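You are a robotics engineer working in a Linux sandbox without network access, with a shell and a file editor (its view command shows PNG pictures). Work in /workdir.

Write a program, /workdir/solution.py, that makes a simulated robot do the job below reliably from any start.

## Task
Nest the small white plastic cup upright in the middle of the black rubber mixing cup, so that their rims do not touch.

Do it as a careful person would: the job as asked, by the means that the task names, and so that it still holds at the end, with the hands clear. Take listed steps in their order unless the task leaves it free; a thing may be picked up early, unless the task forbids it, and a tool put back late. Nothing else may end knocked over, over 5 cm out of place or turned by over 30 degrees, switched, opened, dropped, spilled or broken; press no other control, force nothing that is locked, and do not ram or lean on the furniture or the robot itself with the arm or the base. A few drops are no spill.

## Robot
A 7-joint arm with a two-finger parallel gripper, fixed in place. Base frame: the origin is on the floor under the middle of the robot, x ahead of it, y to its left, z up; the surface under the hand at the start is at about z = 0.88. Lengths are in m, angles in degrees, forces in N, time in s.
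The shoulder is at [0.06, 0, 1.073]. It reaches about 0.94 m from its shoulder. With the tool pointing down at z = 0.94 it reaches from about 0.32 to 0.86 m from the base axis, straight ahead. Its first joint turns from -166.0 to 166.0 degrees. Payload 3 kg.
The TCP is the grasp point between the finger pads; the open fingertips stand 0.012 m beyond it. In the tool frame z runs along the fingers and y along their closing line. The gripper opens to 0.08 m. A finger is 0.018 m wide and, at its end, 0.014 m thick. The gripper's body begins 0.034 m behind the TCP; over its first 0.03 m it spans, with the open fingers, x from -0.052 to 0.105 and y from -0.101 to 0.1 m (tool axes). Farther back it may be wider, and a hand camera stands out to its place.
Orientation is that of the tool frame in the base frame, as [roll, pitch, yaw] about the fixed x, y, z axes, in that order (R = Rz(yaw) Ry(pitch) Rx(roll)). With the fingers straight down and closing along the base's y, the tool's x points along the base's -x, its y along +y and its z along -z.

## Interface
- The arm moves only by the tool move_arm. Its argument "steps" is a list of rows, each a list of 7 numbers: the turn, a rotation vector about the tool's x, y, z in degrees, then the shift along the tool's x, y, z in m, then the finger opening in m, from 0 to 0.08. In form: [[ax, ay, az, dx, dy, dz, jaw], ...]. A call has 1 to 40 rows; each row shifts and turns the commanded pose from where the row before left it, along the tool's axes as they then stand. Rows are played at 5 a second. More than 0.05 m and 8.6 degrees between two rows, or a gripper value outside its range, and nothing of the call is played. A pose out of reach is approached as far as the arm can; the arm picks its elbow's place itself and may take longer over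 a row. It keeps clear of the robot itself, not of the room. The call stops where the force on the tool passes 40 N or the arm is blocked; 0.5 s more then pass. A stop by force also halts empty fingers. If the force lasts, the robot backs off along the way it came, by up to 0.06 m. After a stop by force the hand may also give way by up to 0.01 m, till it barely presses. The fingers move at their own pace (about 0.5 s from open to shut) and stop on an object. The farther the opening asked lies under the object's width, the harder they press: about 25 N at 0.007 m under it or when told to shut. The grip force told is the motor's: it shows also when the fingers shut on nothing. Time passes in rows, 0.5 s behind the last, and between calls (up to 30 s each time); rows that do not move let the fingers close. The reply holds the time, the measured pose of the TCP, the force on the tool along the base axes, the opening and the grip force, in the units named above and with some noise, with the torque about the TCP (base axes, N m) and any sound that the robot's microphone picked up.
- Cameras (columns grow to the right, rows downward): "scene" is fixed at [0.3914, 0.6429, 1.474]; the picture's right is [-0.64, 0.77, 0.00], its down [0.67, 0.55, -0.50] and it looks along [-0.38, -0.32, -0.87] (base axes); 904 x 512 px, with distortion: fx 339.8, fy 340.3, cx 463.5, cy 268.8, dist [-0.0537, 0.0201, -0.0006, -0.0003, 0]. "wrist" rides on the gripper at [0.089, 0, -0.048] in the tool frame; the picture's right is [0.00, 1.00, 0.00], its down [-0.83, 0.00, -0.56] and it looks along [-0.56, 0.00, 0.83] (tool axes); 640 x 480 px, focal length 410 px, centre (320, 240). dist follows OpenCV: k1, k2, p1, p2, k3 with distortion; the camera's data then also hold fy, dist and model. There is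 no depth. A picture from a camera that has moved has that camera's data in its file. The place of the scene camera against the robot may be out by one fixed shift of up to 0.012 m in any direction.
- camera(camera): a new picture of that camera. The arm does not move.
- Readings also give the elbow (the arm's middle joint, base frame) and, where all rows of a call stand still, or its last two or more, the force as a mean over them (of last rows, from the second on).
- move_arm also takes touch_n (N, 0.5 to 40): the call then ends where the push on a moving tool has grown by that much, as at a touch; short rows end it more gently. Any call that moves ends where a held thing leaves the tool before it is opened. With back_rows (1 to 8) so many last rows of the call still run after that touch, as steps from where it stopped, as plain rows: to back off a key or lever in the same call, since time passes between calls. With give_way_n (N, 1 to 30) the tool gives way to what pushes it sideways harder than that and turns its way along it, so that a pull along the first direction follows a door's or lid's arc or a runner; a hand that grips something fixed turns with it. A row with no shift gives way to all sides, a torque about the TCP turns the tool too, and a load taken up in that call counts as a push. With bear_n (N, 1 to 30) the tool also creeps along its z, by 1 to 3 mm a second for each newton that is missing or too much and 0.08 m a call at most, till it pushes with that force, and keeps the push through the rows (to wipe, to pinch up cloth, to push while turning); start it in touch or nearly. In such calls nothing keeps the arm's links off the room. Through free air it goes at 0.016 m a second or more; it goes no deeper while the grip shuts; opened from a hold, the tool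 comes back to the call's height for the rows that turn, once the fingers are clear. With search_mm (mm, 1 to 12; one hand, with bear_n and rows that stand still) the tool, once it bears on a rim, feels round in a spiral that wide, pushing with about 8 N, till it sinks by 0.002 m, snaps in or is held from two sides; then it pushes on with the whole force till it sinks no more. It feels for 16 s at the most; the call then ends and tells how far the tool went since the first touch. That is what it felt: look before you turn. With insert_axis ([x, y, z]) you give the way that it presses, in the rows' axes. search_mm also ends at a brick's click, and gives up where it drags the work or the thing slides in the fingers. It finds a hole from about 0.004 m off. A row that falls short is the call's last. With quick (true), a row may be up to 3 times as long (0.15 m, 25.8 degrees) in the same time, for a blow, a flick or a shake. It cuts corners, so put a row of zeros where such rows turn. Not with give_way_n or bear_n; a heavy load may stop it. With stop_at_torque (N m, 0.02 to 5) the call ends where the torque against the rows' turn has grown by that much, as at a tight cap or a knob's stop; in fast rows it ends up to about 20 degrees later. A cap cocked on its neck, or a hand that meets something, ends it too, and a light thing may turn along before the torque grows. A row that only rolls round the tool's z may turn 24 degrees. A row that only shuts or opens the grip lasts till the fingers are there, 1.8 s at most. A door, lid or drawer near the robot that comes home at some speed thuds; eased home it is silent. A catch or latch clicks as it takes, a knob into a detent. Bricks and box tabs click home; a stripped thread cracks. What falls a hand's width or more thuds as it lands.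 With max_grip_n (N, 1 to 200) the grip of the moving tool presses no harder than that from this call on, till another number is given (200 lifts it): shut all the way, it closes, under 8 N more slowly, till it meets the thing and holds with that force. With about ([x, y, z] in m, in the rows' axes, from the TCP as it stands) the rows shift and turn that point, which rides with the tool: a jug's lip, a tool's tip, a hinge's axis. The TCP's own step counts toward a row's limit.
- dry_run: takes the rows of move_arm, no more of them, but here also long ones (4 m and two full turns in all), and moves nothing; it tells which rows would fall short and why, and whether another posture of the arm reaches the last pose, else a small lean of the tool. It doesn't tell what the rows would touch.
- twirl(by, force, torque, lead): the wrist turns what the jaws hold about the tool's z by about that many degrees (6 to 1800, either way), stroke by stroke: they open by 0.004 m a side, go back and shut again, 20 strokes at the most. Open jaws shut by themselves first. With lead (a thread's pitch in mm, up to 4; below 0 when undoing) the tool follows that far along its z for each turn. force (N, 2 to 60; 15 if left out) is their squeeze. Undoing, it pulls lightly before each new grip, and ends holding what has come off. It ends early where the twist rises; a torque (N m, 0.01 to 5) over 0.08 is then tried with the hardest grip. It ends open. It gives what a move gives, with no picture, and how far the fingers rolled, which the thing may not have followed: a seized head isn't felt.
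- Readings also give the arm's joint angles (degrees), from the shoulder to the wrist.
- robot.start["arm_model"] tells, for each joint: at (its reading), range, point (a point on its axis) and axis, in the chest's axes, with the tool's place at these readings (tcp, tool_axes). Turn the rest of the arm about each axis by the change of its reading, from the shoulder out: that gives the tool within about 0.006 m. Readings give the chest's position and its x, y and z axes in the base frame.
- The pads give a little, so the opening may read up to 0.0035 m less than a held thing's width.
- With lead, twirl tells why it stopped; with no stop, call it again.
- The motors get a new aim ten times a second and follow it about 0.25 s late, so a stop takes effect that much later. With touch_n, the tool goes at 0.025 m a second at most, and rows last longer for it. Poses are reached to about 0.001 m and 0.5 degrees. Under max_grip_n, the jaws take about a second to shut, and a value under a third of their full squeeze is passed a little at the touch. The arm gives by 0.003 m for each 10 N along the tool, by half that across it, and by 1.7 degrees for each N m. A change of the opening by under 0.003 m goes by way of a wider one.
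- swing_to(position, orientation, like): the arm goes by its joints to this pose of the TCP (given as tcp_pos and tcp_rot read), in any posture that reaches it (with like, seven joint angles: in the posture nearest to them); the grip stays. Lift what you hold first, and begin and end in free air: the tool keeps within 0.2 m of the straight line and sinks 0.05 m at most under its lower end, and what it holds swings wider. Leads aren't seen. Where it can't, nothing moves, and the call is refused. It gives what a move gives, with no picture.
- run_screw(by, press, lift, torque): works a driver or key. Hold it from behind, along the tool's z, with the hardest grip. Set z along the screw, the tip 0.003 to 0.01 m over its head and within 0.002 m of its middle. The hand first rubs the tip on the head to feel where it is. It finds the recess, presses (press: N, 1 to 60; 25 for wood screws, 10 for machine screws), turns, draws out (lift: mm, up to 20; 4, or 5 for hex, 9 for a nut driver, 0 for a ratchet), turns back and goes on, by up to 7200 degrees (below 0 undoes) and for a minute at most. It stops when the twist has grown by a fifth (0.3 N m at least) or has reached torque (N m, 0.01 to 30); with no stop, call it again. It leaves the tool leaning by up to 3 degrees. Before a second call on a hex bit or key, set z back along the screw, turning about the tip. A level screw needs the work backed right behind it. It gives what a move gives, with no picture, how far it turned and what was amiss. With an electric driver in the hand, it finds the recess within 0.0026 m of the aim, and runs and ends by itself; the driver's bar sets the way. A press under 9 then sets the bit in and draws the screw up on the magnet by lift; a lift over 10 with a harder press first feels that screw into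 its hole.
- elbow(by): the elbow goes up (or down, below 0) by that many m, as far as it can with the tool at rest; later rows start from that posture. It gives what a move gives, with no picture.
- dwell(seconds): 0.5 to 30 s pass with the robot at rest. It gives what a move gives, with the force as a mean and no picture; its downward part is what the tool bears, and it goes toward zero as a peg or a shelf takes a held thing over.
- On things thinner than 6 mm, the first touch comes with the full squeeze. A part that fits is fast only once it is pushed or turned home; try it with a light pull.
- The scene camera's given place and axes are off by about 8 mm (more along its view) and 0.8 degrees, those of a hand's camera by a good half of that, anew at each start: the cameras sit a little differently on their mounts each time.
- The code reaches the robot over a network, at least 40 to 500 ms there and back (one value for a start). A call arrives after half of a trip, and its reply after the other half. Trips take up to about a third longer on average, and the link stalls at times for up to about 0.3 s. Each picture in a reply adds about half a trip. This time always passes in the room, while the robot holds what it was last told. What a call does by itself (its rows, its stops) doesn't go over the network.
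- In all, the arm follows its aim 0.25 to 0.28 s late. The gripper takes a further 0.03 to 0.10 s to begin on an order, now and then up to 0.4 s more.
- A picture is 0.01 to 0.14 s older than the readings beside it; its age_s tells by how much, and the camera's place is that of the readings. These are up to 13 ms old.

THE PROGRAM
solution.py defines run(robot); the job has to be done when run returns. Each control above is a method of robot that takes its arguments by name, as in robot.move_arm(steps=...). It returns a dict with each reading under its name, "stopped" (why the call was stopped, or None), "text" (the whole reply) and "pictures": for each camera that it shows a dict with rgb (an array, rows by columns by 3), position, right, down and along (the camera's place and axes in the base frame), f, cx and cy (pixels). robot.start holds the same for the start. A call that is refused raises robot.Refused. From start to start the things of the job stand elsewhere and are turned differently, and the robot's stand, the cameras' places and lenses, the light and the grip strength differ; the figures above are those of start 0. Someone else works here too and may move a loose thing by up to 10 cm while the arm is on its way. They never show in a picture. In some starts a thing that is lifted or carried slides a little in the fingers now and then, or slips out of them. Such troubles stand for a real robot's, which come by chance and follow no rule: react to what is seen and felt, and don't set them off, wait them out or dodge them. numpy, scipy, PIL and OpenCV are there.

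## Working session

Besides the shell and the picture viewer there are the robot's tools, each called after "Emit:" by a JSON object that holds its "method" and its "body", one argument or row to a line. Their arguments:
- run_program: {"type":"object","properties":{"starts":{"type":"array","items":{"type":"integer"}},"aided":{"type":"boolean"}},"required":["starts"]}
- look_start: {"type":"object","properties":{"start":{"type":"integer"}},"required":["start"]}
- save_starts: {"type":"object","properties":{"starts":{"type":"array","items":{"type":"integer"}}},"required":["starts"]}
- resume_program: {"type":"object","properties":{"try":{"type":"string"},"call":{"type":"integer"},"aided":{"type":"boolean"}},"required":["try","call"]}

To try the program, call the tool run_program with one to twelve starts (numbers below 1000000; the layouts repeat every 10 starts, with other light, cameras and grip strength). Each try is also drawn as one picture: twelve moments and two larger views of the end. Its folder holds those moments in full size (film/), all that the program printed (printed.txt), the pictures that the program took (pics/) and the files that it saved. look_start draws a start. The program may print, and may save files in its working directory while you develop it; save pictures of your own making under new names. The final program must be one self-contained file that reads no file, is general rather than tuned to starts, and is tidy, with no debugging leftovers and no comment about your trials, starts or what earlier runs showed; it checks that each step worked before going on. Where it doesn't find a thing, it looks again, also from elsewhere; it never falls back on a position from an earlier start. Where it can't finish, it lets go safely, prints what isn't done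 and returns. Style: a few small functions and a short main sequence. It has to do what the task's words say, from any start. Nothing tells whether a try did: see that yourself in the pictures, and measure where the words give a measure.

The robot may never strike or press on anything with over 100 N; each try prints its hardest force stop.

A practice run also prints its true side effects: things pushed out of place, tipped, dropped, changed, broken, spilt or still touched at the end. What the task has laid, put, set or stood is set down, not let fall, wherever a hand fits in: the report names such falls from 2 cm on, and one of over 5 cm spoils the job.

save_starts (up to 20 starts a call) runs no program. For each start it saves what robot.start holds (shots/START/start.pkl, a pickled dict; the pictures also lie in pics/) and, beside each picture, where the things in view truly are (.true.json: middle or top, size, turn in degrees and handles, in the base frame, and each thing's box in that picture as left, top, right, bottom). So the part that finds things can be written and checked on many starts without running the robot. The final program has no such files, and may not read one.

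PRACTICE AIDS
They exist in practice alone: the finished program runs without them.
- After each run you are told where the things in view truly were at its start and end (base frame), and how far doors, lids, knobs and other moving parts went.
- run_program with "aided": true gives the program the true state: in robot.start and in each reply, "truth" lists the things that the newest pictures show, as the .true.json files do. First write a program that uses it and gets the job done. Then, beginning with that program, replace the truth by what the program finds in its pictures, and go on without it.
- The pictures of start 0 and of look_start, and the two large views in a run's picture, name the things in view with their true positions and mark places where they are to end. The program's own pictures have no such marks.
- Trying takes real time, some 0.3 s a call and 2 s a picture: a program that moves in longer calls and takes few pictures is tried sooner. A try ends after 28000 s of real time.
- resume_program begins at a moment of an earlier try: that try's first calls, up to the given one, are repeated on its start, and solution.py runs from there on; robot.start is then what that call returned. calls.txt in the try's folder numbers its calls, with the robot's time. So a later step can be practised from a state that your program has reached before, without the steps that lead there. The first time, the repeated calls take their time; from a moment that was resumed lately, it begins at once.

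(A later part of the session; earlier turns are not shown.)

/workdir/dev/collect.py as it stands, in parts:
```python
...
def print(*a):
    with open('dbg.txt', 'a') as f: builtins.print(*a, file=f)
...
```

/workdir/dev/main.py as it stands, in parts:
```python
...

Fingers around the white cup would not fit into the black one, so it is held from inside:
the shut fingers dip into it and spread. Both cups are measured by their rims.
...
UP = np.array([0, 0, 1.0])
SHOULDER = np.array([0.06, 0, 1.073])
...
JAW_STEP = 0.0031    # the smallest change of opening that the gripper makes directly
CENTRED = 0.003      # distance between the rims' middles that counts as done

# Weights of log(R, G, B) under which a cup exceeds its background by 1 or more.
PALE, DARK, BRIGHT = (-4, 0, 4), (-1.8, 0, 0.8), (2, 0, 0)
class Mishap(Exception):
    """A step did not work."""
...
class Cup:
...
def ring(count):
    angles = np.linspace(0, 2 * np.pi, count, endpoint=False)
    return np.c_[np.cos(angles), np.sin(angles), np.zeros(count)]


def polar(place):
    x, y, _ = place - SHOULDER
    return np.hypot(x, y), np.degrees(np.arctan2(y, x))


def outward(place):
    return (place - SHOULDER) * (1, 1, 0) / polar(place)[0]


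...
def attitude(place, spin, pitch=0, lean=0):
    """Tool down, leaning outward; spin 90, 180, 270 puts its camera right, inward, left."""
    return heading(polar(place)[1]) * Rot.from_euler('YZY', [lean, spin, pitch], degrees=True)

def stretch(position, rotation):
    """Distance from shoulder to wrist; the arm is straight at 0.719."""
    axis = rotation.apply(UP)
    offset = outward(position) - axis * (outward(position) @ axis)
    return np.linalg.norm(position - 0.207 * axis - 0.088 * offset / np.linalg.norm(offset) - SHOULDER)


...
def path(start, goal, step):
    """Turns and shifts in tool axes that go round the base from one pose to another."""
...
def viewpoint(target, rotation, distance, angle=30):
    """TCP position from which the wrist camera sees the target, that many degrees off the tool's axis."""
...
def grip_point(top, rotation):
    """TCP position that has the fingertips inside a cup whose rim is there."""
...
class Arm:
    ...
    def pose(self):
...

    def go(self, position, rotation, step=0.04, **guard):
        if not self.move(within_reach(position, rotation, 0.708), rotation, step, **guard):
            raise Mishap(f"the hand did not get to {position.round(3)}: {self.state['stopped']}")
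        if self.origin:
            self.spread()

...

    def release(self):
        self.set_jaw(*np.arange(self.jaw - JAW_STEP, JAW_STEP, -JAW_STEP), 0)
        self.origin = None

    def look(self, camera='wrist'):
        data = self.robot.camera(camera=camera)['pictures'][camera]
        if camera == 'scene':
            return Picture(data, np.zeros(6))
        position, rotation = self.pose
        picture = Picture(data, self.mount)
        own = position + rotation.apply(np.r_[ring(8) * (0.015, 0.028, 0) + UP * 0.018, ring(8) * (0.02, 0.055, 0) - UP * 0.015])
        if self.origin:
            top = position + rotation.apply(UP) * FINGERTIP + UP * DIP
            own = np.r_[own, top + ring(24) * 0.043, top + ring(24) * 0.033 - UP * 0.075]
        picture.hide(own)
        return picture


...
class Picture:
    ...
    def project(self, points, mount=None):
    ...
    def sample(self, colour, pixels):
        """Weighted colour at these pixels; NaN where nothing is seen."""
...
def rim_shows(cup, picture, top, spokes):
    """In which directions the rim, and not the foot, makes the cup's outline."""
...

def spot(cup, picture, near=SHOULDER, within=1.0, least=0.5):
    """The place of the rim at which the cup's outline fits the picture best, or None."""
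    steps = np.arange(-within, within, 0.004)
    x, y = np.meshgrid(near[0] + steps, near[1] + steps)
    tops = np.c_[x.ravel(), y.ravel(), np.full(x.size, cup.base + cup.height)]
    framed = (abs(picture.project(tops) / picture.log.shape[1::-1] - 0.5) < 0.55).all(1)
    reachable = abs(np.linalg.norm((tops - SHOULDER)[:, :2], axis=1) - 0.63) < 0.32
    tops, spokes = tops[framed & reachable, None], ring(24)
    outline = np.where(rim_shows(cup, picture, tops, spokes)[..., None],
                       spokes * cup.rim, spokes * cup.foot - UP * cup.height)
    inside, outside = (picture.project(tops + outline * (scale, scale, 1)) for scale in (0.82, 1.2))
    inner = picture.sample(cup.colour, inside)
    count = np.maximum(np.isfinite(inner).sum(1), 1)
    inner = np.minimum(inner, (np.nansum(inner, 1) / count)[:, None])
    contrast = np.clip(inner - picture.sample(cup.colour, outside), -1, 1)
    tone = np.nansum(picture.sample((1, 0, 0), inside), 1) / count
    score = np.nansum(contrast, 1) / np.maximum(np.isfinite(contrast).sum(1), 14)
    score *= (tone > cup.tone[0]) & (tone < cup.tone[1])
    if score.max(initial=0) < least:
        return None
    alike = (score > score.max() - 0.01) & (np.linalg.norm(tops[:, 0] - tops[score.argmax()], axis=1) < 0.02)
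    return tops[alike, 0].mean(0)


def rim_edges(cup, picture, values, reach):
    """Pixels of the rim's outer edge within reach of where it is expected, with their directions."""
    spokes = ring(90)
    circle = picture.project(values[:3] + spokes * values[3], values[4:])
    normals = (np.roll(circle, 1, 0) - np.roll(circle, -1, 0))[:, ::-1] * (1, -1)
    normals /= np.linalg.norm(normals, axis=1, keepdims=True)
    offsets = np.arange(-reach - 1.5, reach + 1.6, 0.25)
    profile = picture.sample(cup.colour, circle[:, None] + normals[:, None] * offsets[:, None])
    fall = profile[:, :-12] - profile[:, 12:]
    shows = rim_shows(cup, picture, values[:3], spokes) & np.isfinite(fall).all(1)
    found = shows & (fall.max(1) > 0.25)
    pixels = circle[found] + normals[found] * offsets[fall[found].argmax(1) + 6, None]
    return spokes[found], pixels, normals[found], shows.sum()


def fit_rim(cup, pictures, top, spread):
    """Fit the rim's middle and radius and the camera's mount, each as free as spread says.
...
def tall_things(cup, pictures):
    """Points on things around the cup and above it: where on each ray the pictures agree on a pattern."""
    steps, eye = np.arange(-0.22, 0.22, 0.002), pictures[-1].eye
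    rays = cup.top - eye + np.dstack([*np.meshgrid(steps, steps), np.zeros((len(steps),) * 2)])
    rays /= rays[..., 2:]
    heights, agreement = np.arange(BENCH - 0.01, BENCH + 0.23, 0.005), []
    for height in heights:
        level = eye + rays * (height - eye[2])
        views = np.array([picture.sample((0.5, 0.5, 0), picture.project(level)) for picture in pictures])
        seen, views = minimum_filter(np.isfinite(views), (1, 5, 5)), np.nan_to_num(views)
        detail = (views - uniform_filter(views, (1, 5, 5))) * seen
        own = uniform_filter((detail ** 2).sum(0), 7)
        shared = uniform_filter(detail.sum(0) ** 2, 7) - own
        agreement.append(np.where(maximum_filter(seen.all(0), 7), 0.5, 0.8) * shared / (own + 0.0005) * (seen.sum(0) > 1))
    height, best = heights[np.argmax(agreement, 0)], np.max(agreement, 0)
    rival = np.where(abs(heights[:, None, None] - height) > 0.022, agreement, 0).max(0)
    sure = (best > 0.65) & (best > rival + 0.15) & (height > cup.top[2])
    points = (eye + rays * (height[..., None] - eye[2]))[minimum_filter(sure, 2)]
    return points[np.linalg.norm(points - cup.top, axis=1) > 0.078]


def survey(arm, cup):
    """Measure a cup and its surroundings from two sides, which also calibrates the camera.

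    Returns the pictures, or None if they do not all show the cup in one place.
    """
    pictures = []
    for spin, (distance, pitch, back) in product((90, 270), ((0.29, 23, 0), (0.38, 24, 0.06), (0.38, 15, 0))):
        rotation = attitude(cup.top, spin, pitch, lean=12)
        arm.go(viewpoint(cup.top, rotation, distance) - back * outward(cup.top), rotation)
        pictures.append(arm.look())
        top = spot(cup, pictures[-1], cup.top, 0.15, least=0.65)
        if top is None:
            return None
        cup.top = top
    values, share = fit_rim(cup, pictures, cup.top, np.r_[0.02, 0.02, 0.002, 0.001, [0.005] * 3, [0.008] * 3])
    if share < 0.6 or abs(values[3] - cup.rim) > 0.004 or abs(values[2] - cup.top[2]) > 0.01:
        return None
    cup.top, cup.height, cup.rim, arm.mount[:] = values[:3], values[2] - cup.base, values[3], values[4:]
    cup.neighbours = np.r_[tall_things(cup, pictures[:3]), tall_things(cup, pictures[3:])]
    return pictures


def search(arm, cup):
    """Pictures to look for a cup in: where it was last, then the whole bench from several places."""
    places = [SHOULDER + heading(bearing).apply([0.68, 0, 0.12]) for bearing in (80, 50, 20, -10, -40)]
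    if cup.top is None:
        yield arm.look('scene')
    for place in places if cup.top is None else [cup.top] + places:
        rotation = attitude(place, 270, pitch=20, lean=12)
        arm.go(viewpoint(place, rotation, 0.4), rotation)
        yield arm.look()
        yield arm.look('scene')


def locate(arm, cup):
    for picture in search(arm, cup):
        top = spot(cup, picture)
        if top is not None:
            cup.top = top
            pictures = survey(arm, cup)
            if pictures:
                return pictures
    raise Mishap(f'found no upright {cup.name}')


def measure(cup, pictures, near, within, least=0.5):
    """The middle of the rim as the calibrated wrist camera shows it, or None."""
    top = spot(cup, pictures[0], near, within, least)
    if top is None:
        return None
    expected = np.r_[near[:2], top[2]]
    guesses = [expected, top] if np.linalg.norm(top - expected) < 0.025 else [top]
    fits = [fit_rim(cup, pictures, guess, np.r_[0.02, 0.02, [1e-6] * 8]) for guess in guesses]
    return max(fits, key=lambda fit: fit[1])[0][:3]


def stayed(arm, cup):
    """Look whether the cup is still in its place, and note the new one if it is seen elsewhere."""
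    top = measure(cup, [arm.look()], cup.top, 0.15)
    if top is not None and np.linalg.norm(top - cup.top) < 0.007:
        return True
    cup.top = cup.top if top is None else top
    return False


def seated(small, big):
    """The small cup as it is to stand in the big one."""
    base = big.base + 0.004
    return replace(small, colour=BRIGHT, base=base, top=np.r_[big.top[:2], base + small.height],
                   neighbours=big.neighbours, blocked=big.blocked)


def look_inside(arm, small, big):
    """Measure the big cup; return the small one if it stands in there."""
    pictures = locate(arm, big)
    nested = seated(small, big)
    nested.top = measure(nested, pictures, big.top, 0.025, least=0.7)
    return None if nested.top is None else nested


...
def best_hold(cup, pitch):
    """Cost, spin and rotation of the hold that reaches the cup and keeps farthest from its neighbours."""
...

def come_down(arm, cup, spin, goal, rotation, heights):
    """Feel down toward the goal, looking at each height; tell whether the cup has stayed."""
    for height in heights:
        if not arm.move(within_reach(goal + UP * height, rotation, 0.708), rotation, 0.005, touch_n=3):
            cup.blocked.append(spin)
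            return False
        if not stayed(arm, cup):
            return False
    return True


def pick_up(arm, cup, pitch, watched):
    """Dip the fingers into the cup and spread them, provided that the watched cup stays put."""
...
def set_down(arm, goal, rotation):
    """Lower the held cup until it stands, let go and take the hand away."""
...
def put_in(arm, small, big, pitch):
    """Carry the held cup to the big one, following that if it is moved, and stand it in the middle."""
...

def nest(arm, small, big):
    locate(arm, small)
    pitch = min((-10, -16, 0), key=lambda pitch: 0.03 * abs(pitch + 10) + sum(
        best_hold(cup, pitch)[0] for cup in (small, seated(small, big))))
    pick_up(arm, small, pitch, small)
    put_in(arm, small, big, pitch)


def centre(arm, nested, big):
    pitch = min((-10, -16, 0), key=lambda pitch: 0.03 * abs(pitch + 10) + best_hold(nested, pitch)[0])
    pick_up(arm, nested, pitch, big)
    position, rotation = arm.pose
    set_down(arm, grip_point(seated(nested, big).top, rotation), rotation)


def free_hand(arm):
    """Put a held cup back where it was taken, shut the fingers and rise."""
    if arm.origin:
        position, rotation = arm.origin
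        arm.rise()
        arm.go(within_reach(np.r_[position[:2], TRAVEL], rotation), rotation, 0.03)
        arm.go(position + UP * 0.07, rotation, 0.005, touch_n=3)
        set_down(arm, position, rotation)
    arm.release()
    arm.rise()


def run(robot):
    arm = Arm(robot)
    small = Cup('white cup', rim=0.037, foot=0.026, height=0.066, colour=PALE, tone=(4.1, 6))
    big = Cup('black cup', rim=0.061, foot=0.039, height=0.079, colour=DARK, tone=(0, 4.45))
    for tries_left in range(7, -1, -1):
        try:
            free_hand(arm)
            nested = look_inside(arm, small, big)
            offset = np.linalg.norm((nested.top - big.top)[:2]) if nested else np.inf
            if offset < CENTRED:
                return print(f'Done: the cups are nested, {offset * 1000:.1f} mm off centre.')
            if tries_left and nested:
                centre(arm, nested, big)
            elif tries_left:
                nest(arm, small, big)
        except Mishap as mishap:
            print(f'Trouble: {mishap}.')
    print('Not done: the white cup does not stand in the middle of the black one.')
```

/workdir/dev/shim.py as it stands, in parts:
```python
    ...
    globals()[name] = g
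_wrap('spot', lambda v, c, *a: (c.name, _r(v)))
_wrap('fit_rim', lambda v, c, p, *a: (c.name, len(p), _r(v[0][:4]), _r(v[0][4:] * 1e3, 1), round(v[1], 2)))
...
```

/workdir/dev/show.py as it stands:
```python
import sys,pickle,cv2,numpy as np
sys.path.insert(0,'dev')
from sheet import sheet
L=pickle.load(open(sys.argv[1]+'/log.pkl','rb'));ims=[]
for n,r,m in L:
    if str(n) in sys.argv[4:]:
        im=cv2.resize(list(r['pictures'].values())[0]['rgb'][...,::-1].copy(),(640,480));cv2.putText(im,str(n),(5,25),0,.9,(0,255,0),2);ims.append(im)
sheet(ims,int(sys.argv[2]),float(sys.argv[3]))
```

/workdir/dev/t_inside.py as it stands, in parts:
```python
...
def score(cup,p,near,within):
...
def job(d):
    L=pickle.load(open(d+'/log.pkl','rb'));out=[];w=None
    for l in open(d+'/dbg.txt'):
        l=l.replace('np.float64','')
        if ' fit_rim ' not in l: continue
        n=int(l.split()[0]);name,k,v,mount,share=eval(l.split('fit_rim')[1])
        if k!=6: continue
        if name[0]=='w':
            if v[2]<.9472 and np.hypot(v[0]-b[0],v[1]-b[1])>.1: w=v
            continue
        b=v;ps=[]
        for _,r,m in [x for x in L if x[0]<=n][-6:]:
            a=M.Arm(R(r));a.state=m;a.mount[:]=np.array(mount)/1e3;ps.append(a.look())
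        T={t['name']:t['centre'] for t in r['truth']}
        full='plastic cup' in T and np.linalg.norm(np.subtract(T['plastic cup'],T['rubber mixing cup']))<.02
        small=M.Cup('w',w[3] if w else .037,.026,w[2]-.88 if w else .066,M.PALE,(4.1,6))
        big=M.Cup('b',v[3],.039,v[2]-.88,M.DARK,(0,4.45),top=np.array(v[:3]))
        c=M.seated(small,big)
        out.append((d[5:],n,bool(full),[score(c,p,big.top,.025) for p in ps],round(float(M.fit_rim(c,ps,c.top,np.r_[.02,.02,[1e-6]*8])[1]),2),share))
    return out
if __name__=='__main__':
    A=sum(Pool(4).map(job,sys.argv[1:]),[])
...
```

```bash
cd /workdir; cat > dev/t_margin.py <<'E'
import sys,re,pickle,numpy as np
sys.path.insert(0,'dev')
src=open('dev/main.py').read().replace("    if score.max(initial=0) < least:","    globals()['LAST']=(score.max(initial=0), tone[score.argmax()] if len(score) else 0)\n    if score.max(initial=0) < least:")
import types
M=types.ModuleType('M');sys.modules['M']=M;exec(src,M.__dict__)
from multiprocessing import Pool
class R:
    def __init__(s,r): s.r=r; s.start=r
    def camera(s,**k): return s.r
def job(d):
    L=pickle.load(open(d+'/log.pkl','rb'));out=[];b=None
    for l in open(d+'/dbg.txt'):
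        l=l.replace('np.float64','')
        if ' fit_rim ' not in l: continue
        n=int(l.split()[0]);name,k,v,mount,share=eval(l.split('fit_rim')[1])
        if k!=6: continue
        if name[0]=='b': b=v
        elif np.hypot(v[0]-b[0],v[1]-b[1])<.1: continue
        c=M.Cup('w',.037,.026,.066,M.PALE,(0,6)) if name[0]=='w' else M.Cup('b',.061,.039,.079,M.DARK,(0,6))
        s=[]
        for _,r,m in [x for x in L if x[0]<=n][-6:]:
            a=M.Arm(R(r));a.state=m;M.spot(c,a.look(),np.array(v[:3]),.02);s.append(M.LAST)
        s=np.array(s);out.append((d[5:],n,name[0],round(s[:,0].min(),2),round(s[:,1].min(),2),round(s[:,1].max(),2),share))
    return out
if __name__=='__main__':
    A=sum(Pool(4).map(job,sys.argv[1:]),[])
    for k in 'wb':
        B=[a for a in A if a[2]==k];S=np.array([a[3:] for a in B])
        print(k,len(B),'score',np.sort(S[:,0])[:8],'tone min',np.sort(S[:,1])[:5],'tone max',np.sort(S[:,2])[-5:],'share',np.sort(S[:,3])[:5])
E
time python dev/t_margin.py runs/01[34567]_*; grep -c "None)" runs/01[567]_*/dbg.txt | tr '\n' ' ' | sed 's/runs\///g; s/\/dbg.txt//g'
```

```text
w 45 score [0.68 0.75 0.84 0.84 0.86 0.86 0.86 0.87] tone min [4.55 4.55 4.56 4.58 4.58] tone max [5.28 5.3  5.32 5.37 5.42] share [0.8  0.84 0.91 0.91 0.92]
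b 84 score [1. 1. 1. 1. 1. 1. 1. 1.] tone min [2.97 2.99 3.05 3.1  3.11] tone max [3.98 4.03 4.03 4.06 4.11] share [0.82 0.83 0.83 0.84 0.84]
015_start1:2 015_start11:2 015_start15:3 015_start18:2 015_start19:1 015_start4:1 015_start5:1 015_start7:1 016_start20:1 016_start21:1 016_start22:2 016_start23:1 016_start24:1 016_start25:1 016_start26:1 016_start27:1 016_start28:1 016_start29:1 016_start30:1 016_start33:2 017_start40:1 017_start41:1 017_start43:2 017_start44:1 017_start46:1 017_start47:7 017_start48:1 017_start49:2 
real	0m3.060s
user	0m3.825s
sys	0m1.909s
```

```bash
cd /workdir; cat >> dev/t_margin.py <<'E'
    print(sorted(A,key=lambda a:a[3])[:4]); print(sorted(A,key=lambda a:a[6])[:3])
E
python dev/t_margin.py runs/01[34567]_* | tail -2 | sed 's/np.float64//g'
```

```text
[('014_start2', 61, 'w', (0.68), (5.04), (5.42), 0.8), ('017_start49', 61, 'w', (0.75), (4.58), (5.07), 0.84), ('016_start30', 27, 'w', (0.84), (4.8), (5.15), 0.97), ('017_start40', 27, 'w', (0.84), (4.58), (5.11), 0.97)]
[('014_start2', 61, 'w', (0.68), (5.04), (5.42), 0.8), ('016_start22', 103, 'b', (1.0), (3.26), (3.66), 0.82), ('016_start25', 68, 'b', (1.0), (3.31), (3.73), 0.83)]
```

```bash
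cd /workdir; python dev/show.py runs/014_start2 3 0.65 51 52 53 54 55 56 57 58 59 60 61; cp /tmp/a.png /tmp/b.png; python dev/show.py runs/017_start49 3 0.65 51 52 53 54 55 56 57 58 59 60 61; python -c "
import cv2,numpy as np
cv2.imwrite('/tmp/a.png',np.vstack([cv2.imread('/tmp/b.png'),cv2.imread('/tmp/a.png')]))"
```

```text
(no output)
```

View /tmp/a.png

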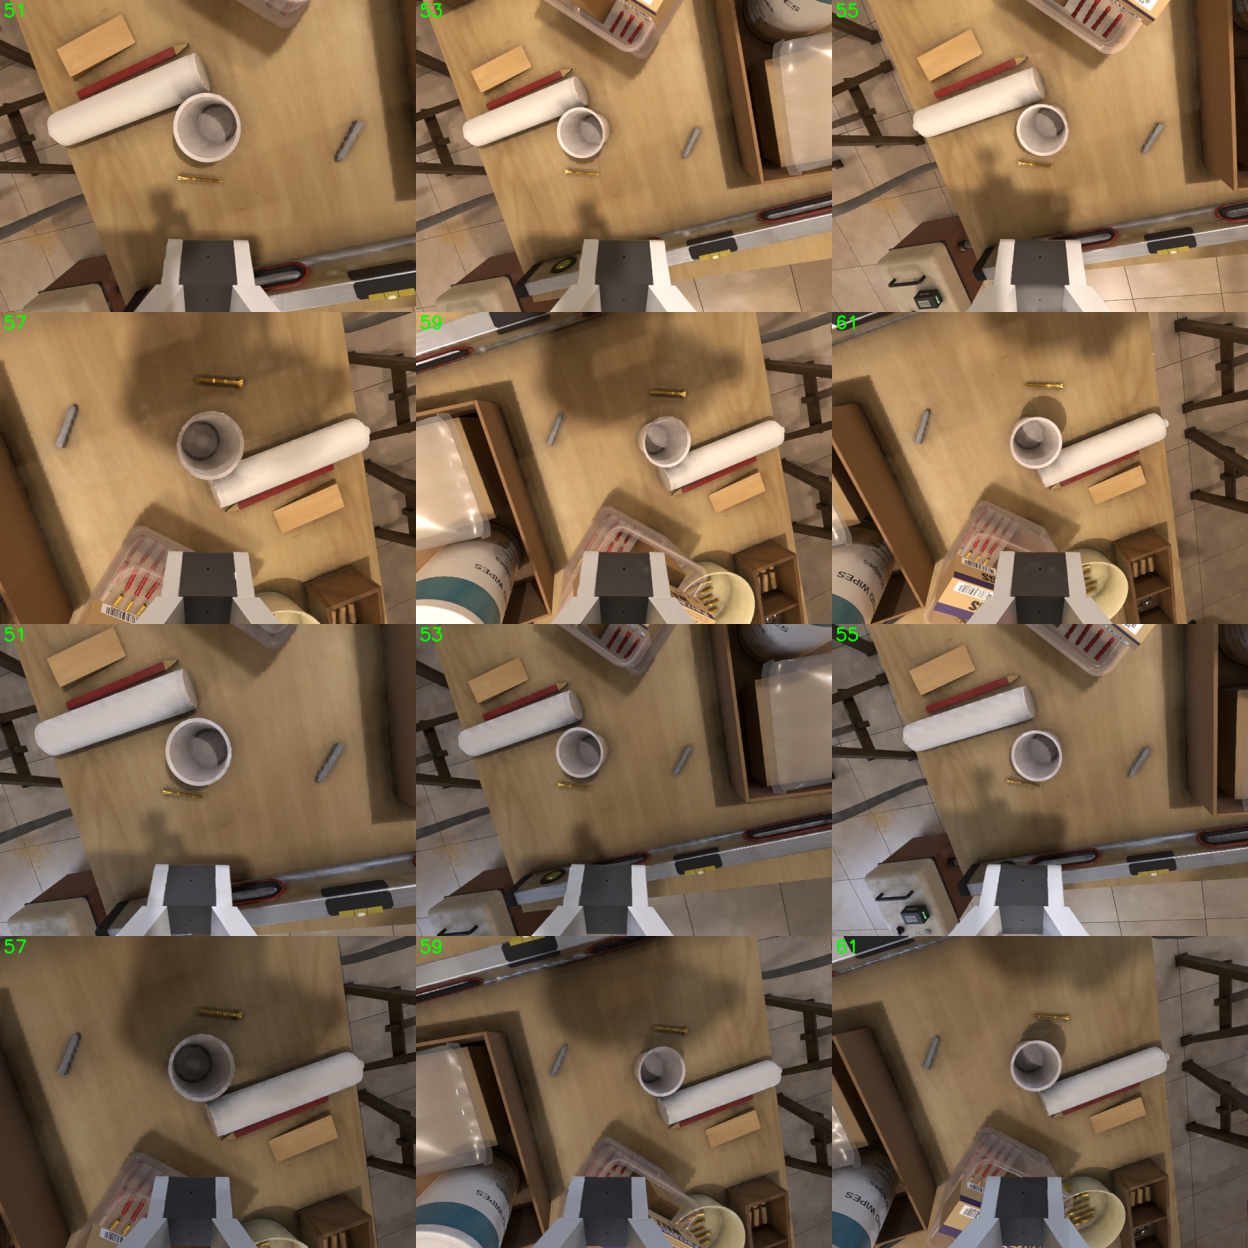

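```bash
cd /workdir; cat > dev/t_rival.py <<'E'
import sys,re,pickle,numpy as np
sys.path.insert(0,'dev')
src=open('dev/main.py').read().replace("    if score.max(initial=0) < least:","    globals()['LAST']=(score, tops[:,0])\n    if score.max(initial=0) < least:")
import types
M=types.ModuleType('M');sys.modules['M']=M;exec(src,M.__dict__)
from multiprocessing import Pool
class R:
    def __init__(s,r): s.r=r; s.start=r
    def camera(s,**k): return s.r
def job(d):
    L=pickle.load(open(d+'/log.pkl','rb'));out=[];b=None
    for l in open(d+'/dbg.txt'):
        l=l.replace('np.float64','')
        if ' fit_rim ' not in l: continue
        n=int(l.split()[0]);name,k,v,mount,share=eval(l.split('fit_rim')[1])
        if k!=6: continue
        if name[0]=='b': b=v;continue
        elif np.hypot(v[0]-b[0],v[1]-b[1])<.1: continue
        c=M.Cup('w',.037,.026,.066,M.PALE,(4.1,6))
        for nn,r,m in [x for x in L if x[0]<=n][-7:]:
            cam=list(r['pictures'])[0]
            a=M.Arm(R(r));a.state=m;M.spot(c,a.look(cam));s,t=M.LAST;dd=np.linalg.norm((t-v[:3])[:,:2],axis=1)
            far=np.where(dd>.035,s,0)
            out.append((d[5:],nn,cam,round(s[dd<.025].max(initial=0),2),round(s[(dd>.035)&(dd<.2)].max(initial=0),2),round(far.max(),2),t[far.argmax(),:2].round(2).tolist()))
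    return out
if __name__=='__main__':
    A=sum(Pool(4).map(job,sys.argv[1:]),[])
    print(len(A))
    for k,f in (('own',lambda a:a[3]),('near',lambda a:-a[4]),('far',lambda a:-a[5]),('margin',lambda a:a[3]-a[5])):
        print(k);[print('  ',str(a).replace('np.float64','')) for a in sorted(A,key=f)[:7]]
E
python dev/t_rival.py runs/01[34567]_*
```

```text
315
own
   ('015_start19', 15, 'scene', (0.38), (0.47), (0.47), [0.7, 0.31])
   ('014_start9', 15, 'scene', (0.64), (0.26), (0.45), [0.41, -0.02])
   ('014_start2', 59, 'wrist', (0.7), (0.51), (0.56), [0.44, 0.38])
   ('017_start40', 15, 'scene', (0.71), (0.56), (0.56), [0.3, 0.75])
   ('017_start49', 15, 'scene', (0.74), (0.25), (0.42), [0.38, 0.34])
   ('017_start49', 59, 'wrist', (0.74), (0.56), (0.56), [0.7, 0.19])
   ('014_start2', 53, 'wrist', (0.78), (0.66), (0.66), [0.42, 0.64])
near
   ('017_start47', 29, 'wrist', (1.0), (0.91), (0.91), [0.32, 0.65])
   ('013_start0', 16, 'wrist', (1.0), (0.87), (0.87), [0.38, 0.65])
   ('016_start22', 17, 'wrist', (1.0), (0.87), (0.87), [0.42, 0.65])
   ('016_start24', 21, 'wrist', (1.0), (0.83), (0.83), [0.36, 0.65])
   ('016_start30', 17, 'wrist', (1.0), (0.83), (0.83), [0.37, 0.64])
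   ('017_start40', 17, 'wrist', (1.0), (0.82), (0.82), [0.36, 0.64])
   ('017_start44', 21, 'wrist', (1.0), (0.82), (0.82), [0.37, 0.64])
far
   ('017_start47', 29, 'wrist', (1.0), (0.91), (0.91), [0.32, 0.65])
   ('013_start0', 16, 'wrist', (1.0), (0.87), (0.87), [0.38, 0.65])
   ('016_start22', 17, 'wrist', (1.0), (0.87), (0.87), [0.42, 0.65])
   ('016_start24', 21, 'wrist', (1.0), (0.83), (0.83), [0.36, 0.65])
   ('016_start30', 17, 'wrist', (1.0), (0.83), (0.83), [0.37, 0.64])
   ('017_start40', 17, 'wrist', (1.0), (0.82), (0.82), [0.36, 0.64])
   ('017_start44', 21, 'wrist', (1.0), (0.82), (0.82), [0.37, 0.64])
margin
   ('015_start19', 15, 'scene', (0.38), (0.47), (0.47), [0.7, 0.31])
   ('014_start6', 25, 'wrist', (0.89), (0.81), (0.81), [0.42, 0.69])
   ('017_start47', 29, 'wrist', (1.0), (0.91), (0.91), [0.32, 0.65])
   ('016_start30', 25, 'wrist', (0.85), (0.75), (0.75), [0.36, 0.64])
   ('016_start20', 25, 'wrist', (0.86), (0.75), (0.75), [0.36, 0.64])
   ('014_start2', 53, 'wrist', (0.78), (0.66), (0.66), [0.42, 0.64])
   ('017_start40', 25, 'wrist', (0.83), (0.71), (0.71), [0.36, 0.64])
```

```bash
cd /workdir; cp dev/main.py dev/main_v2.py
python - <<'E'
s=open('dev/main.py').read()
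s=s.replace('''def spot(cup, picture, near=SHOULDER, within=1.0, least=0.5):
    """The place of the rim at which the cup's outline fits the picture best, or None."""
''','''def candidates(cup, picture, near, within, least):
    """Scores and places of the rim at which the cup's outline stands out best from its background."""
''')
old=s[s.index("    if score.max(initial=0) < least:"):s.index("def rim_edges(")]
s=s.replace(old,'''    found = []
    while len(found) < 4 and score.max(initial=0) >= least:
        close = np.linalg.norm(tops[:, 0] - tops[score.argmax()], axis=1) < 0.03
        found.append((score.max(), tops[close & (score > score.max() - 0.01), 0].mean(0)))
        score[close] = 0
    return found


''')
open('dev/main.py','w').write(s)
E
cat > dev/t_rank.py <<'E'
import sys,re,pickle,numpy as np
sys.path.insert(0,'dev')
import main as M
from multiprocessing import Pool
class R:
    def __init__(s,r): s.r=r; s.start=r
    def camera(s,**k): return s.r
def job(d):
    L=pickle.load(open(d+'/log.pkl','rb'));out=[];T={}
    for nn,r,m in L:
        for t in r['truth']: T[t['name']]=np.array(t['centre'])
        cam=list(r['pictures'])[0]
        if m['gripper_width']>.02 and m['gripper_width']<.05: continue
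        a=M.Arm(R(r));a.state=m;p=a.look(cam)
        for c,name in ((M.Cup('w',.037,.026,.066,M.PALE,(4.1,6)),'plastic cup'),(M.Cup('b',.061,.039,.079,M.DARK,(0,4.45)),'rubber mixing cup')):
            if name not in T: 
                T[name]=[np.array(t['centre']) for _,rr,_ in L for t in rr['truth'] if t['name']==name][0]
            if c.name=='w' and 'rubber mixing cup' in T and np.linalg.norm(T[name]-T['rubber mixing cup'])<.03: continue
            for s,g in M.candidates(c,p,M.SHOULDER,1.0,.4):
                v,sh=M.fit_rim(c,[p],g,np.r_[.02,.02,[1e-6]*8])
                out.append((d[5:],nn,cam,c.name,bool(np.linalg.norm((g-T[name])[:2])<.03),round(float(s),2),round(float(sh),2),round(float(np.linalg.norm((v[:3]-T[name])[:2])),3),round(float(np.linalg.norm((g-T[name])[:2])),3),m['tcp_pos'][2]))
    return out
if __name__=='__main__':
    A=sum(Pool(4).map(job,sys.argv[1:]),[]);pickle.dump(A,open('/tmp/rank.pkl','wb'))
E
time python dev/t_rank.py runs/01[34567]_*
cat > dev/t_rank2.py <<'E'
import pickle,numpy as np,collections
A=pickle.load(open('/tmp/rank.pkl','rb'))
for cam in ('scene','wrist'):
  for c in 'wb':
    B=[a for a in A if a[2]==cam and a[3]==c]
    for ok in (True,False):
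        S=np.array([a[5:9] for a in B if a[4]==ok])
        if len(S): print(cam,c,ok,len(S),'score',np.percentile(S[:,0],[0,5,50,95,100]).round(2),'share',np.percentile(S[:,1],[0,5,50,95,100]).round(2),*(('err',np.percentile(S[:,2],[50,95,100]).round(3),np.percentile(S[:,3],[50,95,100]).round(3)) if ok else ()))
    G=collections.defaultdict(list)
    for a in B: G[a[:2]].append(a)
    for nm,f in (('score',lambda a:a[5]),('share',lambda a:a[6]),('sum',lambda a:a[5]+a[6])):
        m=sorted((round(max(f(a) for a in g if a[4])-max([f(a) for a in g if not a[4]]+[0]),2),k) for k,g in G.items() if any(a[4] for a in g))
        print('    ',nm,m[:4])
E
python dev/t_rank2.py
```

```text
scene w True 68 score [0.64 0.72 1.   1.   1.  ] share [0.76 0.81 1.   1.   1.  ] err [0.012 0.021 0.026] [0.012 0.021 0.023]
scene w False 205 score [0.4  0.41 0.49 0.71 0.77] share [0.   0.   0.49 0.75 0.86]
     score [(0.14, ('017_start40', 2)), (0.15, ('017_start40', 15)), (0.19, ('014_start9', 15)), (0.21, ('014_start9', 2))]
     share [(-0.04, ('014_start9', 2)), (0.08, ('017_start40', 2)), (0.08, ('017_start40', 15)), (0.12, ('016_start28', 15))]
     sum [(0.18, ('014_start9', 2)), (0.22, ('017_start40', 2)), (0.23, ('017_start40', 15)), (0.36, ('014_start9', 15))]
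scene b True 60 score [0.58 0.58 0.94 0.99 1.  ] share [0.89 0.98 1.   1.   1.  ] err [0.017 0.033 0.035] [0.016 0.026 0.029]
scene b False 54 score [0.4  0.4  0.45 0.95 0.99] share [0.   0.14 0.4  1.   1.  ]
     score [(0.28, ('017_start48', 2)), (0.28, ('017_start48', 15)), (0.39, ('016_start21', 2)), (0.4, ('015_start15', 15))]
     share [(0.13, ('017_start48', 2)), (0.13, ('017_start48', 15)), (0.41, ('016_start27', 2)), (0.41, ('016_start27', 15))]
     sum [(0.59, ('017_start48', 2)), (0.61, ('017_start48', 15)), (0.88, ('016_start30', 2)), (0.97, ('014_start6', 2))]
wrist w True 363 score [0.45 0.73 1.   1.   1.  ] share [0.  0.3 1.  1.  1. ] err [0.004 0.009 0.015] [0.005 0.01  0.028]
wrist w False 1183 score [0.4  0.41 0.51 0.73 0.91] share [0.   0.   0.32 0.71 1.  ]
     score [(0.08, ('014_start6', 25)), (0.09, ('017_start47', 29)), (0.1, ('014_start2', 30)), (0.1, ('016_start30', 25))]
     share [(-0.44, ('016_start33', 30)), (-0.27, ('016_start25', 31)), (-0.24, ('015_start15', 140)), (-0.22, ('016_start26', 33))]
     sum [(-0.19, ('016_start33', 30)), (-0.03, ('016_start26', 33)), (0.01, ('016_start25', 31)), (0.02, ('015_start15', 140))]
wrist b True 584 score [0.4  0.97 1.   1.   1.  ] share [0.06 0.49 0.99 1.   1.  ] err [0.004 0.009 0.035] [0.005 0.012 0.029]
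wrist b False 787 score [0.4  0.41 0.53 0.85 0.91] share [0.   0.   0.3  0.52 1.  ]
     score [(0.09, ('014_start6', 12)), (0.09, ('014_start6', 66)), (0.09, ('015_start15', 12)), (0.09, ('016_start25', 12))]
     share [(-0.1, ('014_start2', 43)), (-0.06, ('016_start22', 99)), (-0.03, ('016_start22', 10)), (-0.01, ('016_start26', 62))]
     sum [(0.18, ('016_start26', 62)), (0.2, ('016_start26', 12)), (0.21, ('016_start26', 8)), (0.22, ('014_start6', 62))]
real	6m32.980s
user	11m42.436s
sys	1m3.293s
```

```bash
cd /workdir; python - <<'E'
import pickle,numpy as np
A=pickle.load(open('/tmp/rank.pkl','rb'))
for c in 'wb':
    B=[a for a in A if a[2]=='wrist' and a[3]==c and a[9]>1.1]
    print(c,'true low');[print('  ',a) for a in sorted([a for a in B if a[4]],key=lambda a:a[5]+a[6])[:6]]
    print(c,'false high');[print('  ',a) for a in sorted([a for a in B if not a[4] and a[7]>.03],key=lambda a:-a[5]-a[6])[:8]]
E
```

```text
w true low
   ('014_start2', 59, 'wrist', 'w', True, 0.7, 0.71, 0.003, 0.004, 1.2363)
   ('014_start2', 51, 'wrist', 'w', True, 0.86, 0.61, 0.005, 0.001, 1.1505)
   ('016_start26', 23, 'wrist', 'w', True, 0.97, 0.51, 0.003, 0.002, 1.151)
   ('014_start6', 17, 'wrist', 'w', True, 1.0, 0.49, 0.002, 0.004, 1.1511)
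   ('014_start6', 23, 'wrist', 'w', True, 0.98, 0.51, 0.003, 0.006, 1.151)
   ('014_start2', 57, 'wrist', 'w', True, 0.79, 0.71, 0.003, 0.007, 1.1508)
w false high
   ('015_start5', 8, 'wrist', 'w', False, 0.91, 0.77, 0.68, 0.679, 1.2516)
   ('016_start27', 6, 'wrist', 'w', False, 0.76, 0.87, 0.76, 0.759, 1.253)
   ('015_start7', 6, 'wrist', 'w', False, 0.74, 0.8, 0.756, 0.757, 1.2503)
   ('017_start47', 14, 'wrist', 'w', False, 0.73, 0.8, 0.761, 0.76, 1.251)
   ('015_start1', 21, 'wrist', 'w', False, 0.52, 1.0, 0.186, 0.183, 1.2373)
   ('015_start7', 12, 'wrist', 'w', False, 0.75, 0.73, 0.798, 0.802, 1.2508)
   ('016_start22', 56, 'wrist', 'w', False, 0.66, 0.82, 0.184, 0.18, 1.2374)
   ('016_start20', 27, 'wrist', 'w', False, 0.53, 0.94, 0.323, 0.313, 1.2357)
b true low
   ('014_start6', 14, 'wrist', 'b', True, 0.41, 0.67, 0.003, 0.025, 1.2495)
   ('014_start6', 4, 'wrist', 'b', True, 1.0, 0.38, 0.002, 0.002, 1.1629)
   ('016_start26', 58, 'wrist', 'b', True, 1.0, 0.38, 0.004, 0.002, 1.1606)
   ('014_start6', 58, 'wrist', 'b', True, 1.0, 0.39, 0.002, 0.002, 1.1622)
   ('016_start26', 4, 'wrist', 'b', True, 1.0, 0.39, 0.003, 0.002, 1.1639)
   ('016_start26', 64, 'wrist', 'b', True, 1.0, 0.39, 0.004, 0.002, 1.1615)
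b false high
   ('017_start46', 12, 'wrist', 'b', False, 0.89, 0.54, 0.293, 0.286, 1.2502)
   ('017_start46', 8, 'wrist', 'b', False, 0.82, 0.61, 0.258, 0.252, 1.2507)
   ('014_start6', 66, 'wrist', 'b', False, 0.91, 0.51, 0.297, 0.291, 1.2493)
   ('017_start46', 63, 'wrist', 'b', False, 0.79, 0.63, 0.255, 0.249, 1.2501)
   ('016_start25', 12, 'wrist', 'b', False, 0.91, 0.49, 0.287, 0.283, 1.2485)
   ('016_start25', 66, 'wrist', 'b', False, 0.9, 0.49, 0.29, 0.287, 1.2499)
   ('016_start27', 21, 'wrist', 'b', False, 0.48, 0.91, 1.109, 1.112, 1.2403)
   ('017_start46', 67, 'wrist', 'b', False, 0.88, 0.51, 0.295, 0.29, 1.2506)
```

```bash
cd /workdir; cat > dev/t_false.py <<'E'
import sys,re,pickle,numpy as np
sys.path.insert(0,'dev')
import main as M
from multiprocessing import Pool
class R:
    def __init__(s,r): s.r=r; s.start=r
    def camera(s,**k): return s.r
def job(d):
    L=pickle.load(open(d+'/log.pkl','rb'));out=[];b=None;seen=0
    for l in open(d+'/dbg.txt'):
        l=l.replace('np.float64','')
        if ' fit_rim ' not in l: continue
        n=int(l.split()[0]);name,k,v,mount,share=eval(l.split('fit_rim')[1])
        if k!=6: continue
        if name[0]=='b':
            if b: continue
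            b=v
        elif np.hypot(v[0]-b[0],v[1]-b[1])<.1: continue
        c=M.Cup('w',.037,.026,.066,M.PALE,(4.1,6)) if name[0]=='w' else M.Cup('b',.061,.039,.079,M.DARK,(0,4.45))
        ps=[]
        for _,r,m in [x for x in L if x[0]<=n][-6:]:
            a=M.Arm(R(r));a.state=m;ps.append(a.look())
        G=sorted([x for p in ps[1::3] for x in M.candidates(c,p,np.array(v[:3]),.25,.55) if np.linalg.norm(x[1]-v[:3])>.06],key=lambda x:-x[0])[:2]
        for s,g in G:
            w,sh=M.fit_rim(c,ps,g,np.r_[0.02, 0.02, 0.002, 0.001, [0.005] * 3, [0.008] * 3])
            out.append((round(float(sh),2),d[5:],n,c.name,round(float(s),2),w[:4].round(3).tolist()))
    return out
if __name__=='__main__':
    A=sum(Pool(4).map(job,sys.argv[1:]),[]);print(len(A))
    for a in sorted(A)[::-1][:8]: print(a)
E
OMP_NUM_THREADS=1 OPENBLAS_NUM_THREADS=1 timeout 550 python dev/t_false.py runs/01[3456]_*
```

```text
50
(0.15, '015_start18', 14, 'b', 0.62, [0.889, 0.456, 0.961, 0.061])
(0.09, '013_start0', 26, 'w', 0.56, [0.364, 0.638, 0.943, 0.032])
(0.07, '015_start11', 27, 'w', 0.55, [0.167, 0.474, 0.947, 0.037])
(0.07, '015_start1', 14, 'b', 0.63, [0.936, 0.409, 0.961, 0.061])
(0.06, '016_start30', 27, 'w', 0.71, [0.362, 0.642, 0.945, 0.037])
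(0.0, '016_start33', 61, 'w', 0.73, [0.378, 0.443, 0.946, 0.038])
(0.0, '016_start33', 61, 'w', 0.65, [0.416, 0.644, 0.947, 0.037])
(0.0, '016_start33', 27, 'w', 0.66, [0.416, 0.646, 0.946, 0.036])
```

```bash
cd /workdir; cp dev/main_v2.py dev/main.py
python - <<'E'
s=open('dev/main.py').read()
def swap(a,b):
    global s
    assert s.count(a)==1,a
    s=s.replace(a,b)
def block(a,b,new):
    global s
    i,j=s.index(a),s.index(b); s=s[:i]+new+s[j:]

swap("Fingers around the white cup would not fit into the black one","Fingers around the white cup would hardly fit into the black one")
swap("CENTRED = 0.003      # distance between the rims' middles that counts as done\n",
     "CENTRED = 0.003      # distance between the rims' middles that counts as done\nROUNDS = 8\n")
swap('''        own = position + rotation.apply(np.r_[ring(8) * (0.015, 0.028, 0) + UP * 0.018, ring(8) * (0.02, 0.055, 0) - UP * 0.015])
''','''        fingers = np.r_[ring(8) * (0.015, 0.028, 0) + UP * 0.018, ring(8) * (0.02, 0.055, 0) - UP * 0.015]
        own = position + rotation.apply(fingers)
''')
swap('''    def look(self, camera='wrist'):
''','''    def look(self, camera='wrist'):
        """A new picture, with the fingers and a held cup blanked out."""
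''')
swap('''    def go(self, position, rotation, step=0.04, **guard):
''','''    def go(self, position, rotation, step=0.04, **guard):
        """Move, insist on getting there, and check that a held cup has come along."""
''')
swap('''    def release(self):
''','''    def release(self):
        """Shut the fingers gently, step by step."""
''')
swap('''    return np.linalg.norm(position - 0.207 * axis - 0.088 * offset / np.linalg.norm(offset) - SHOULDER)
''','''    wrist = position - 0.207 * axis - 0.088 * offset / np.linalg.norm(offset)
    return np.linalg.norm(wrist - SHOULDER)
''')
swap('''def polar(place):
''','''def polar(place):
    """Distance and bearing from the shoulder."""
''')

block("def spot(","def rim_edges(",'''def outline_scores(cup, picture, tops):
    """How well the cup's outline would stand out from its background with its rim at each of these places."""
    tops, spokes = tops[:, None], ring(24)
    outline = np.where(rim_shows(cup, picture, tops, spokes)[..., None],
                       spokes * cup.rim, spokes * cup.foot - UP * cup.height)
    inside, outside = (picture.project(tops + outline * (scale, scale, 1)) for scale in (0.82, 1.2))
    inner = picture.sample(cup.colour, inside)
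    count = np.maximum(np.isfinite(inner).sum(1), 1)
    inner = np.minimum(inner, (np.nansum(inner, 1) / count)[:, None])
    contrast = np.clip(inner - picture.sample(cup.colour, outside), -1, 1)
    tone = np.nansum(picture.sample((1, 0, 0), inside), 1) / count
    scores = np.nansum(contrast, 1) / np.maximum(np.isfinite(contrast).sum(1), 14)
    return scores * (tone > cup.tone[0]) * (tone < cup.tone[1])


def spot(cup, picture, near=SHOULDER, within=1.0, least=0.5):
    """Up to three likely places of the cup's rim, the likeliest first."""
    steps = np.arange(-within, within, 0.004)
    x, y = np.meshgrid(near[0] + steps, near[1] + steps)
    tops = np.c_[x.ravel(), y.ravel(), np.full(x.size, cup.base + cup.height)]
    framed = (abs(picture.project(tops) / picture.log.shape[1::-1] - 0.5) < 0.55).all(1)
    reachable = (abs(np.linalg.norm((tops - SHOULDER)[:, :2], axis=1) - 0.63) < 0.32) & (tops[:, 0] > -0.2)
    tops = tops[framed & reachable]
    scores = outline_scores(cup, picture, tops)
    least, found = max(least, scores.max(initial=0) - 0.2), []
    while len(found) < 3 and scores.max(initial=0) >= least:
        distance = np.linalg.norm(tops - tops[scores.argmax()], axis=1)
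        found.append(tops[(distance < 0.02) & (scores > scores.max() - 0.01)].mean(0))
        scores[distance < 1.3 * cup.rim] = 0
    return found


''')
swap('''        agreement.append(np.where(maximum_filter(seen.all(0), 7), 0.5, 0.8) * shared / (own + 0.0005) * (seen.sum(0) > 1))
''','''        weight = np.where(maximum_filter(seen.all(0), 7), 0.5, 0.8)  # three views share more than two
        agreement.append(weight * shared / (own + 0.0005) * (seen.sum(0) > 1))
''')
block("def survey(","def search(",'''def survey(arm, cup):
    """Measure a cup and its surroundings from two sides, which also calibrates the camera.

    Returns the pictures, or None if they do not all show the cup in one place.
    """
    pictures, tops = [], []
    for spin, (distance, pitch, back) in product((90, 270), ((0.29, 23, 0), (0.38, 24, 0.06), (0.38, 15, 0))):
        rotation = attitude(cup.top, spin, pitch, lean=12)
        arm.go(viewpoint(cup.top, rotation, distance) - back * outward(cup.top), rotation)
        pictures.append(arm.look())
        tops += spot(cup, pictures[-1], cup.top, 0.045)[:1]
        if len(tops) < len(pictures):
            return None
        cup.top = np.median(tops, axis=0)
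    values, share = fit_rim(cup, pictures, cup.top, np.r_[0.02, 0.02, 0.002, 0.001, [0.005] * 3, [0.008] * 3])
    if share < 0.4 or abs(values[3] - cup.rim) > 0.004 or abs(values[2] - cup.top[2]) > 0.01:
        return None
    cup.top, cup.height, cup.rim, arm.mount[:] = values[:3], values[2] - cup.base, values[3], values[4:]
    cup.neighbours = np.r_[tall_things(cup, pictures[:3]), tall_things(cup, pictures[3:])]
    return pictures


''')
block("def locate(","def seated(",'''def locate(arm, cup):
    """Search until a survey confirms the cup; return that survey's pictures."""
    for picture in search(arm, cup):
        for cup.top in spot(cup, picture):
            pictures = survey(arm, cup)
            if pictures:
                return pictures
    raise Mishap(f'found no upright {cup.name}')


def measure(cup, pictures, guess):
    """The middle of the rim in the calibrated wrist camera, from a guess or from the known place next to it."""
    guesses = [guess, cup.top] if np.linalg.norm(guess - cup.top) < 0.025 else [guess]
    fits = [fit_rim(cup, pictures, top, np.r_[0.02, 0.02, [1e-6] * 8]) for top in guesses]
    return max(fits, key=lambda fit: fit[1])[0][:3]


def stayed(arm, cup):
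    """Look whether the cup is still in its place, and note the new one if it is seen elsewhere."""
    picture = arm.look()
    tops = [measure(cup, [picture], guess) for guess in spot(cup, picture, cup.top, 0.15)]
    if any(np.linalg.norm(top - cup.top) < 0.007 for top in tops):
        return True
    if tops:
        cup.top = tops[0]
    return False


''')
swap('''    nested.top = measure(nested, pictures, big.top, 0.025, least=0.7)
    return None if nested.top is None else nested
''','''    guesses = spot(nested, pictures[0], big.top, 0.025, least=0.75)
    return replace(nested, top=measure(nested, pictures, guesses[0])) if guesses else None
''')
swap('''        for cup.top in spot(cup, picture):
''','''        for guess in spot(cup, picture):
            cup.top = guess
''')
swap('''def come_down(''','''def best_pitch(*cups):
    """The tilt of the hand in the held cup that suits all of these places."""
    return min((-10, -16, 0), key=lambda pitch: 0.03 * abs(pitch + 10) + sum(best_hold(cup, pitch)[0] for cup in cups))


def come_down(''')
block("def nest(","def free_hand(",'''def nest(arm, small, big):
    locate(arm, small)
    pitch = best_pitch(small, seated(small, big))
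    pick_up(arm, small, pitch, watched=small)
    put_in(arm, small, big, pitch)


def centre(arm, nested, big):
    """Take the nested cup again and stand it in the middle."""
    pick_up(arm, nested, best_pitch(nested), watched=big)
    rotation = arm.pose[1]
    set_down(arm, grip_point(seated(nested, big).top, rotation), rotation)


''')
swap("for tries_left in range(7, -1, -1):","for rounds_left in reversed(range(ROUNDS)):")
s=s.replace("tries_left","rounds_left")
swap("        except Mishap as mishap:","        except (Mishap, robot.Refused) as mishap:")
open('dev/main.py','w').write(s)
E
awk 'length>118{print FILENAME": "FNR": "length}' dev/main.py; python -m pyflakes dev/main.py 2>&1 | head; wc -l dev/main.py
sed -i "s/_wrap('spot', lambda v, c, \*a: (c.name, _r(v)))/_wrap('spot', lambda v, c, *a: (c.name, _r(v) or None))/" dev/shim.py
cat > dev/t_stay.py <<'E'
import sys,re,pickle,numpy as np,glob
sys.path.insert(0,'dev')
import main as X
from multiprocessing import Pool
class R:
    def __init__(s,r): s.r=r; s.start=r
    def camera(s,**k): return s.r
def job(d):
    L={n:(r,m) for n,r,m in pickle.load(open(d+'/log.pkl','rb'))}
    cups={};out=[];done=set()
    for l in open(d+'/dbg.txt'):
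        l=l.replace('np.float64','')
        if ' fit_rim ' not in l: continue
        n=int(l.split()[0]);name,k,v,mount,share=eval(l.split('fit_rim')[1])
        if k==6 and share>.6 and not (name[0]=='w' and cups.get('b') and np.hypot(*np.subtract(v,cups['b'])[:2])<.02): cups[name[0]]=v
        if k!=1 or n in done: continue
        done.add(n);r,m=L[n]
        T=[t['centre'] for t in r['truth'] if t['name']==('plastic cup' if name[0]=='w' else 'rubber mixing cup')]
        if not T or (name[0]=='w' and T[0][2]>.916): continue
        for shift in ((0,0),(.012,0),(0,-.015),(-.02,.02),(.05,.05)):
            a=X.Arm(R(r));a.state=m;a.mount[:]=np.array(mount)/1e3;a.origin=a.pose if m['gripper_width']>.02 else None
            c=cups[name[0]]
            cup=X.Cup(name,c[3],.026 if name[0]=='w' else .039,c[2]-.88,X.PALE if name[0]=='w' else X.DARK,(4.1,6) if name[0]=='w' else (0,4.45),top=np.array(c[:3])+(*shift,0))
            moved=np.linalg.norm((cup.top-T[0])[:2])>.008
            st=X.stayed(a,cup)
            out.append((d[5:],n,name[0],round(m['tcp_pos'][2],3),shift,bool(moved),st,round(float(np.linalg.norm((cup.top-T[0])[:2])),3)))
    return out
if __name__=='__main__':
    A=sum(Pool(4).map(job,sys.argv[1:]),[])
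    print(len(A))
    for a in A:
        if a[5]==a[6] or a[7]>.007: print(a)
E
time OMP_NUM_THREADS=1 OPENBLAS_NUM_THREADS=1 timeout 550 python dev/t_stay.py runs/01[3456]_*
```

```text
dev/main.py: 405: 119
python3.13: No module named pyflakes
499 dev/main.py
890
('015_start15', 66, 'w', 0.992, (0, -0.015), True, False, 0.009)
('015_start15', 66, 'w', 0.992, (0.05, 0.05), True, False, 0.009)
('015_start15', 82, 'b', 1.012, (-0.02, 0.02), True, False, 0.009)
('015_start15', 94, 'b', 1.012, (-0.02, 0.02), True, False, 0.009)
('015_start15', 138, 'w', 0.993, (0.05, 0.05), True, False, 0.01)
('016_start21', 48, 'b', 1.013, (0.05, 0.05), True, False, 0.008)
real	0m39.715s
user	1m13.780s
sys	0m4.447s
```

```bash
cd /workdir; python - <<'E'
import pickle
L=pickle.load(open('runs/016_start26/log.pkl','rb'));T={}
for n,r,m in L:
    if 16<n<28:
        for t in r['truth']: T[(t['name'],tuple(t['centre']))]=t
print(next(iter(T.values())))
for t in T.values():
    if t['centre'][1]>.55: print(t['name'],t['centre'],t.get('size'),t.get('yaw'))
E
```

```text
{'name': 'plastic cup', 'centre': [0.315, 0.75, 0.914], 'size': [0.074, 0.072, 0.068], 'yaw': -90.0, 'tilt': 0, 'foot_top_z': [0.88, 0.948]}
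plastic cup [0.315, 0.75, 0.914] [0.074, 0.072, 0.068] -90.0
wall plug box [0.47, 0.696, 1.026] [0.175, 0.05, 0.042] -140.0
wall plug [0.24, 0.66, 0.885] [0.05, 0.011, 0.01] -40.0
hanger screw [0.24, 0.85, 0.884] [0.06, 0.01, 0.009] 70.0
wall plug [0.411, 0.682, 0.887] [0.035, 0.008, 0.007] 125.0
spirit level [0.095, 0.67, 0.914] [0.68, 0.028, 0.068] -87.0
wall plug [0.425, 0.694, 0.887] [0.035, 0.008, 0.007] 125.0
wall plug tub [0.48, 0.685, 0.942] [0.155, 0.155, 0.125] -50.0
wall plug [0.438, 0.705, 0.887] [0.035, 0.008, 0.007] -50.0
wall plug [0.45, 0.717, 0.887] [0.035, 0.008, 0.007] 128.0
sealant cartridge [0.365, 0.916, 0.903] [0.048, 0.048, 0.232] 2.0
wall plug refill [0.509, 0.709, 0.936] [0.115, 0.045, 0.105] -50.0
wall plug [0.438, 0.65, 0.887] [0.035, 0.008, 0.007] 128.0
wall plug [0.453, 0.661, 0.887] [0.035, 0.008, 0.007] 136.0
wall plug [0.465, 0.672, 0.887] [0.035, 0.008, 0.007] -47.0
wall plug [0.477, 0.684, 0.887] [0.035, 0.008, 0.007] -54.0
```

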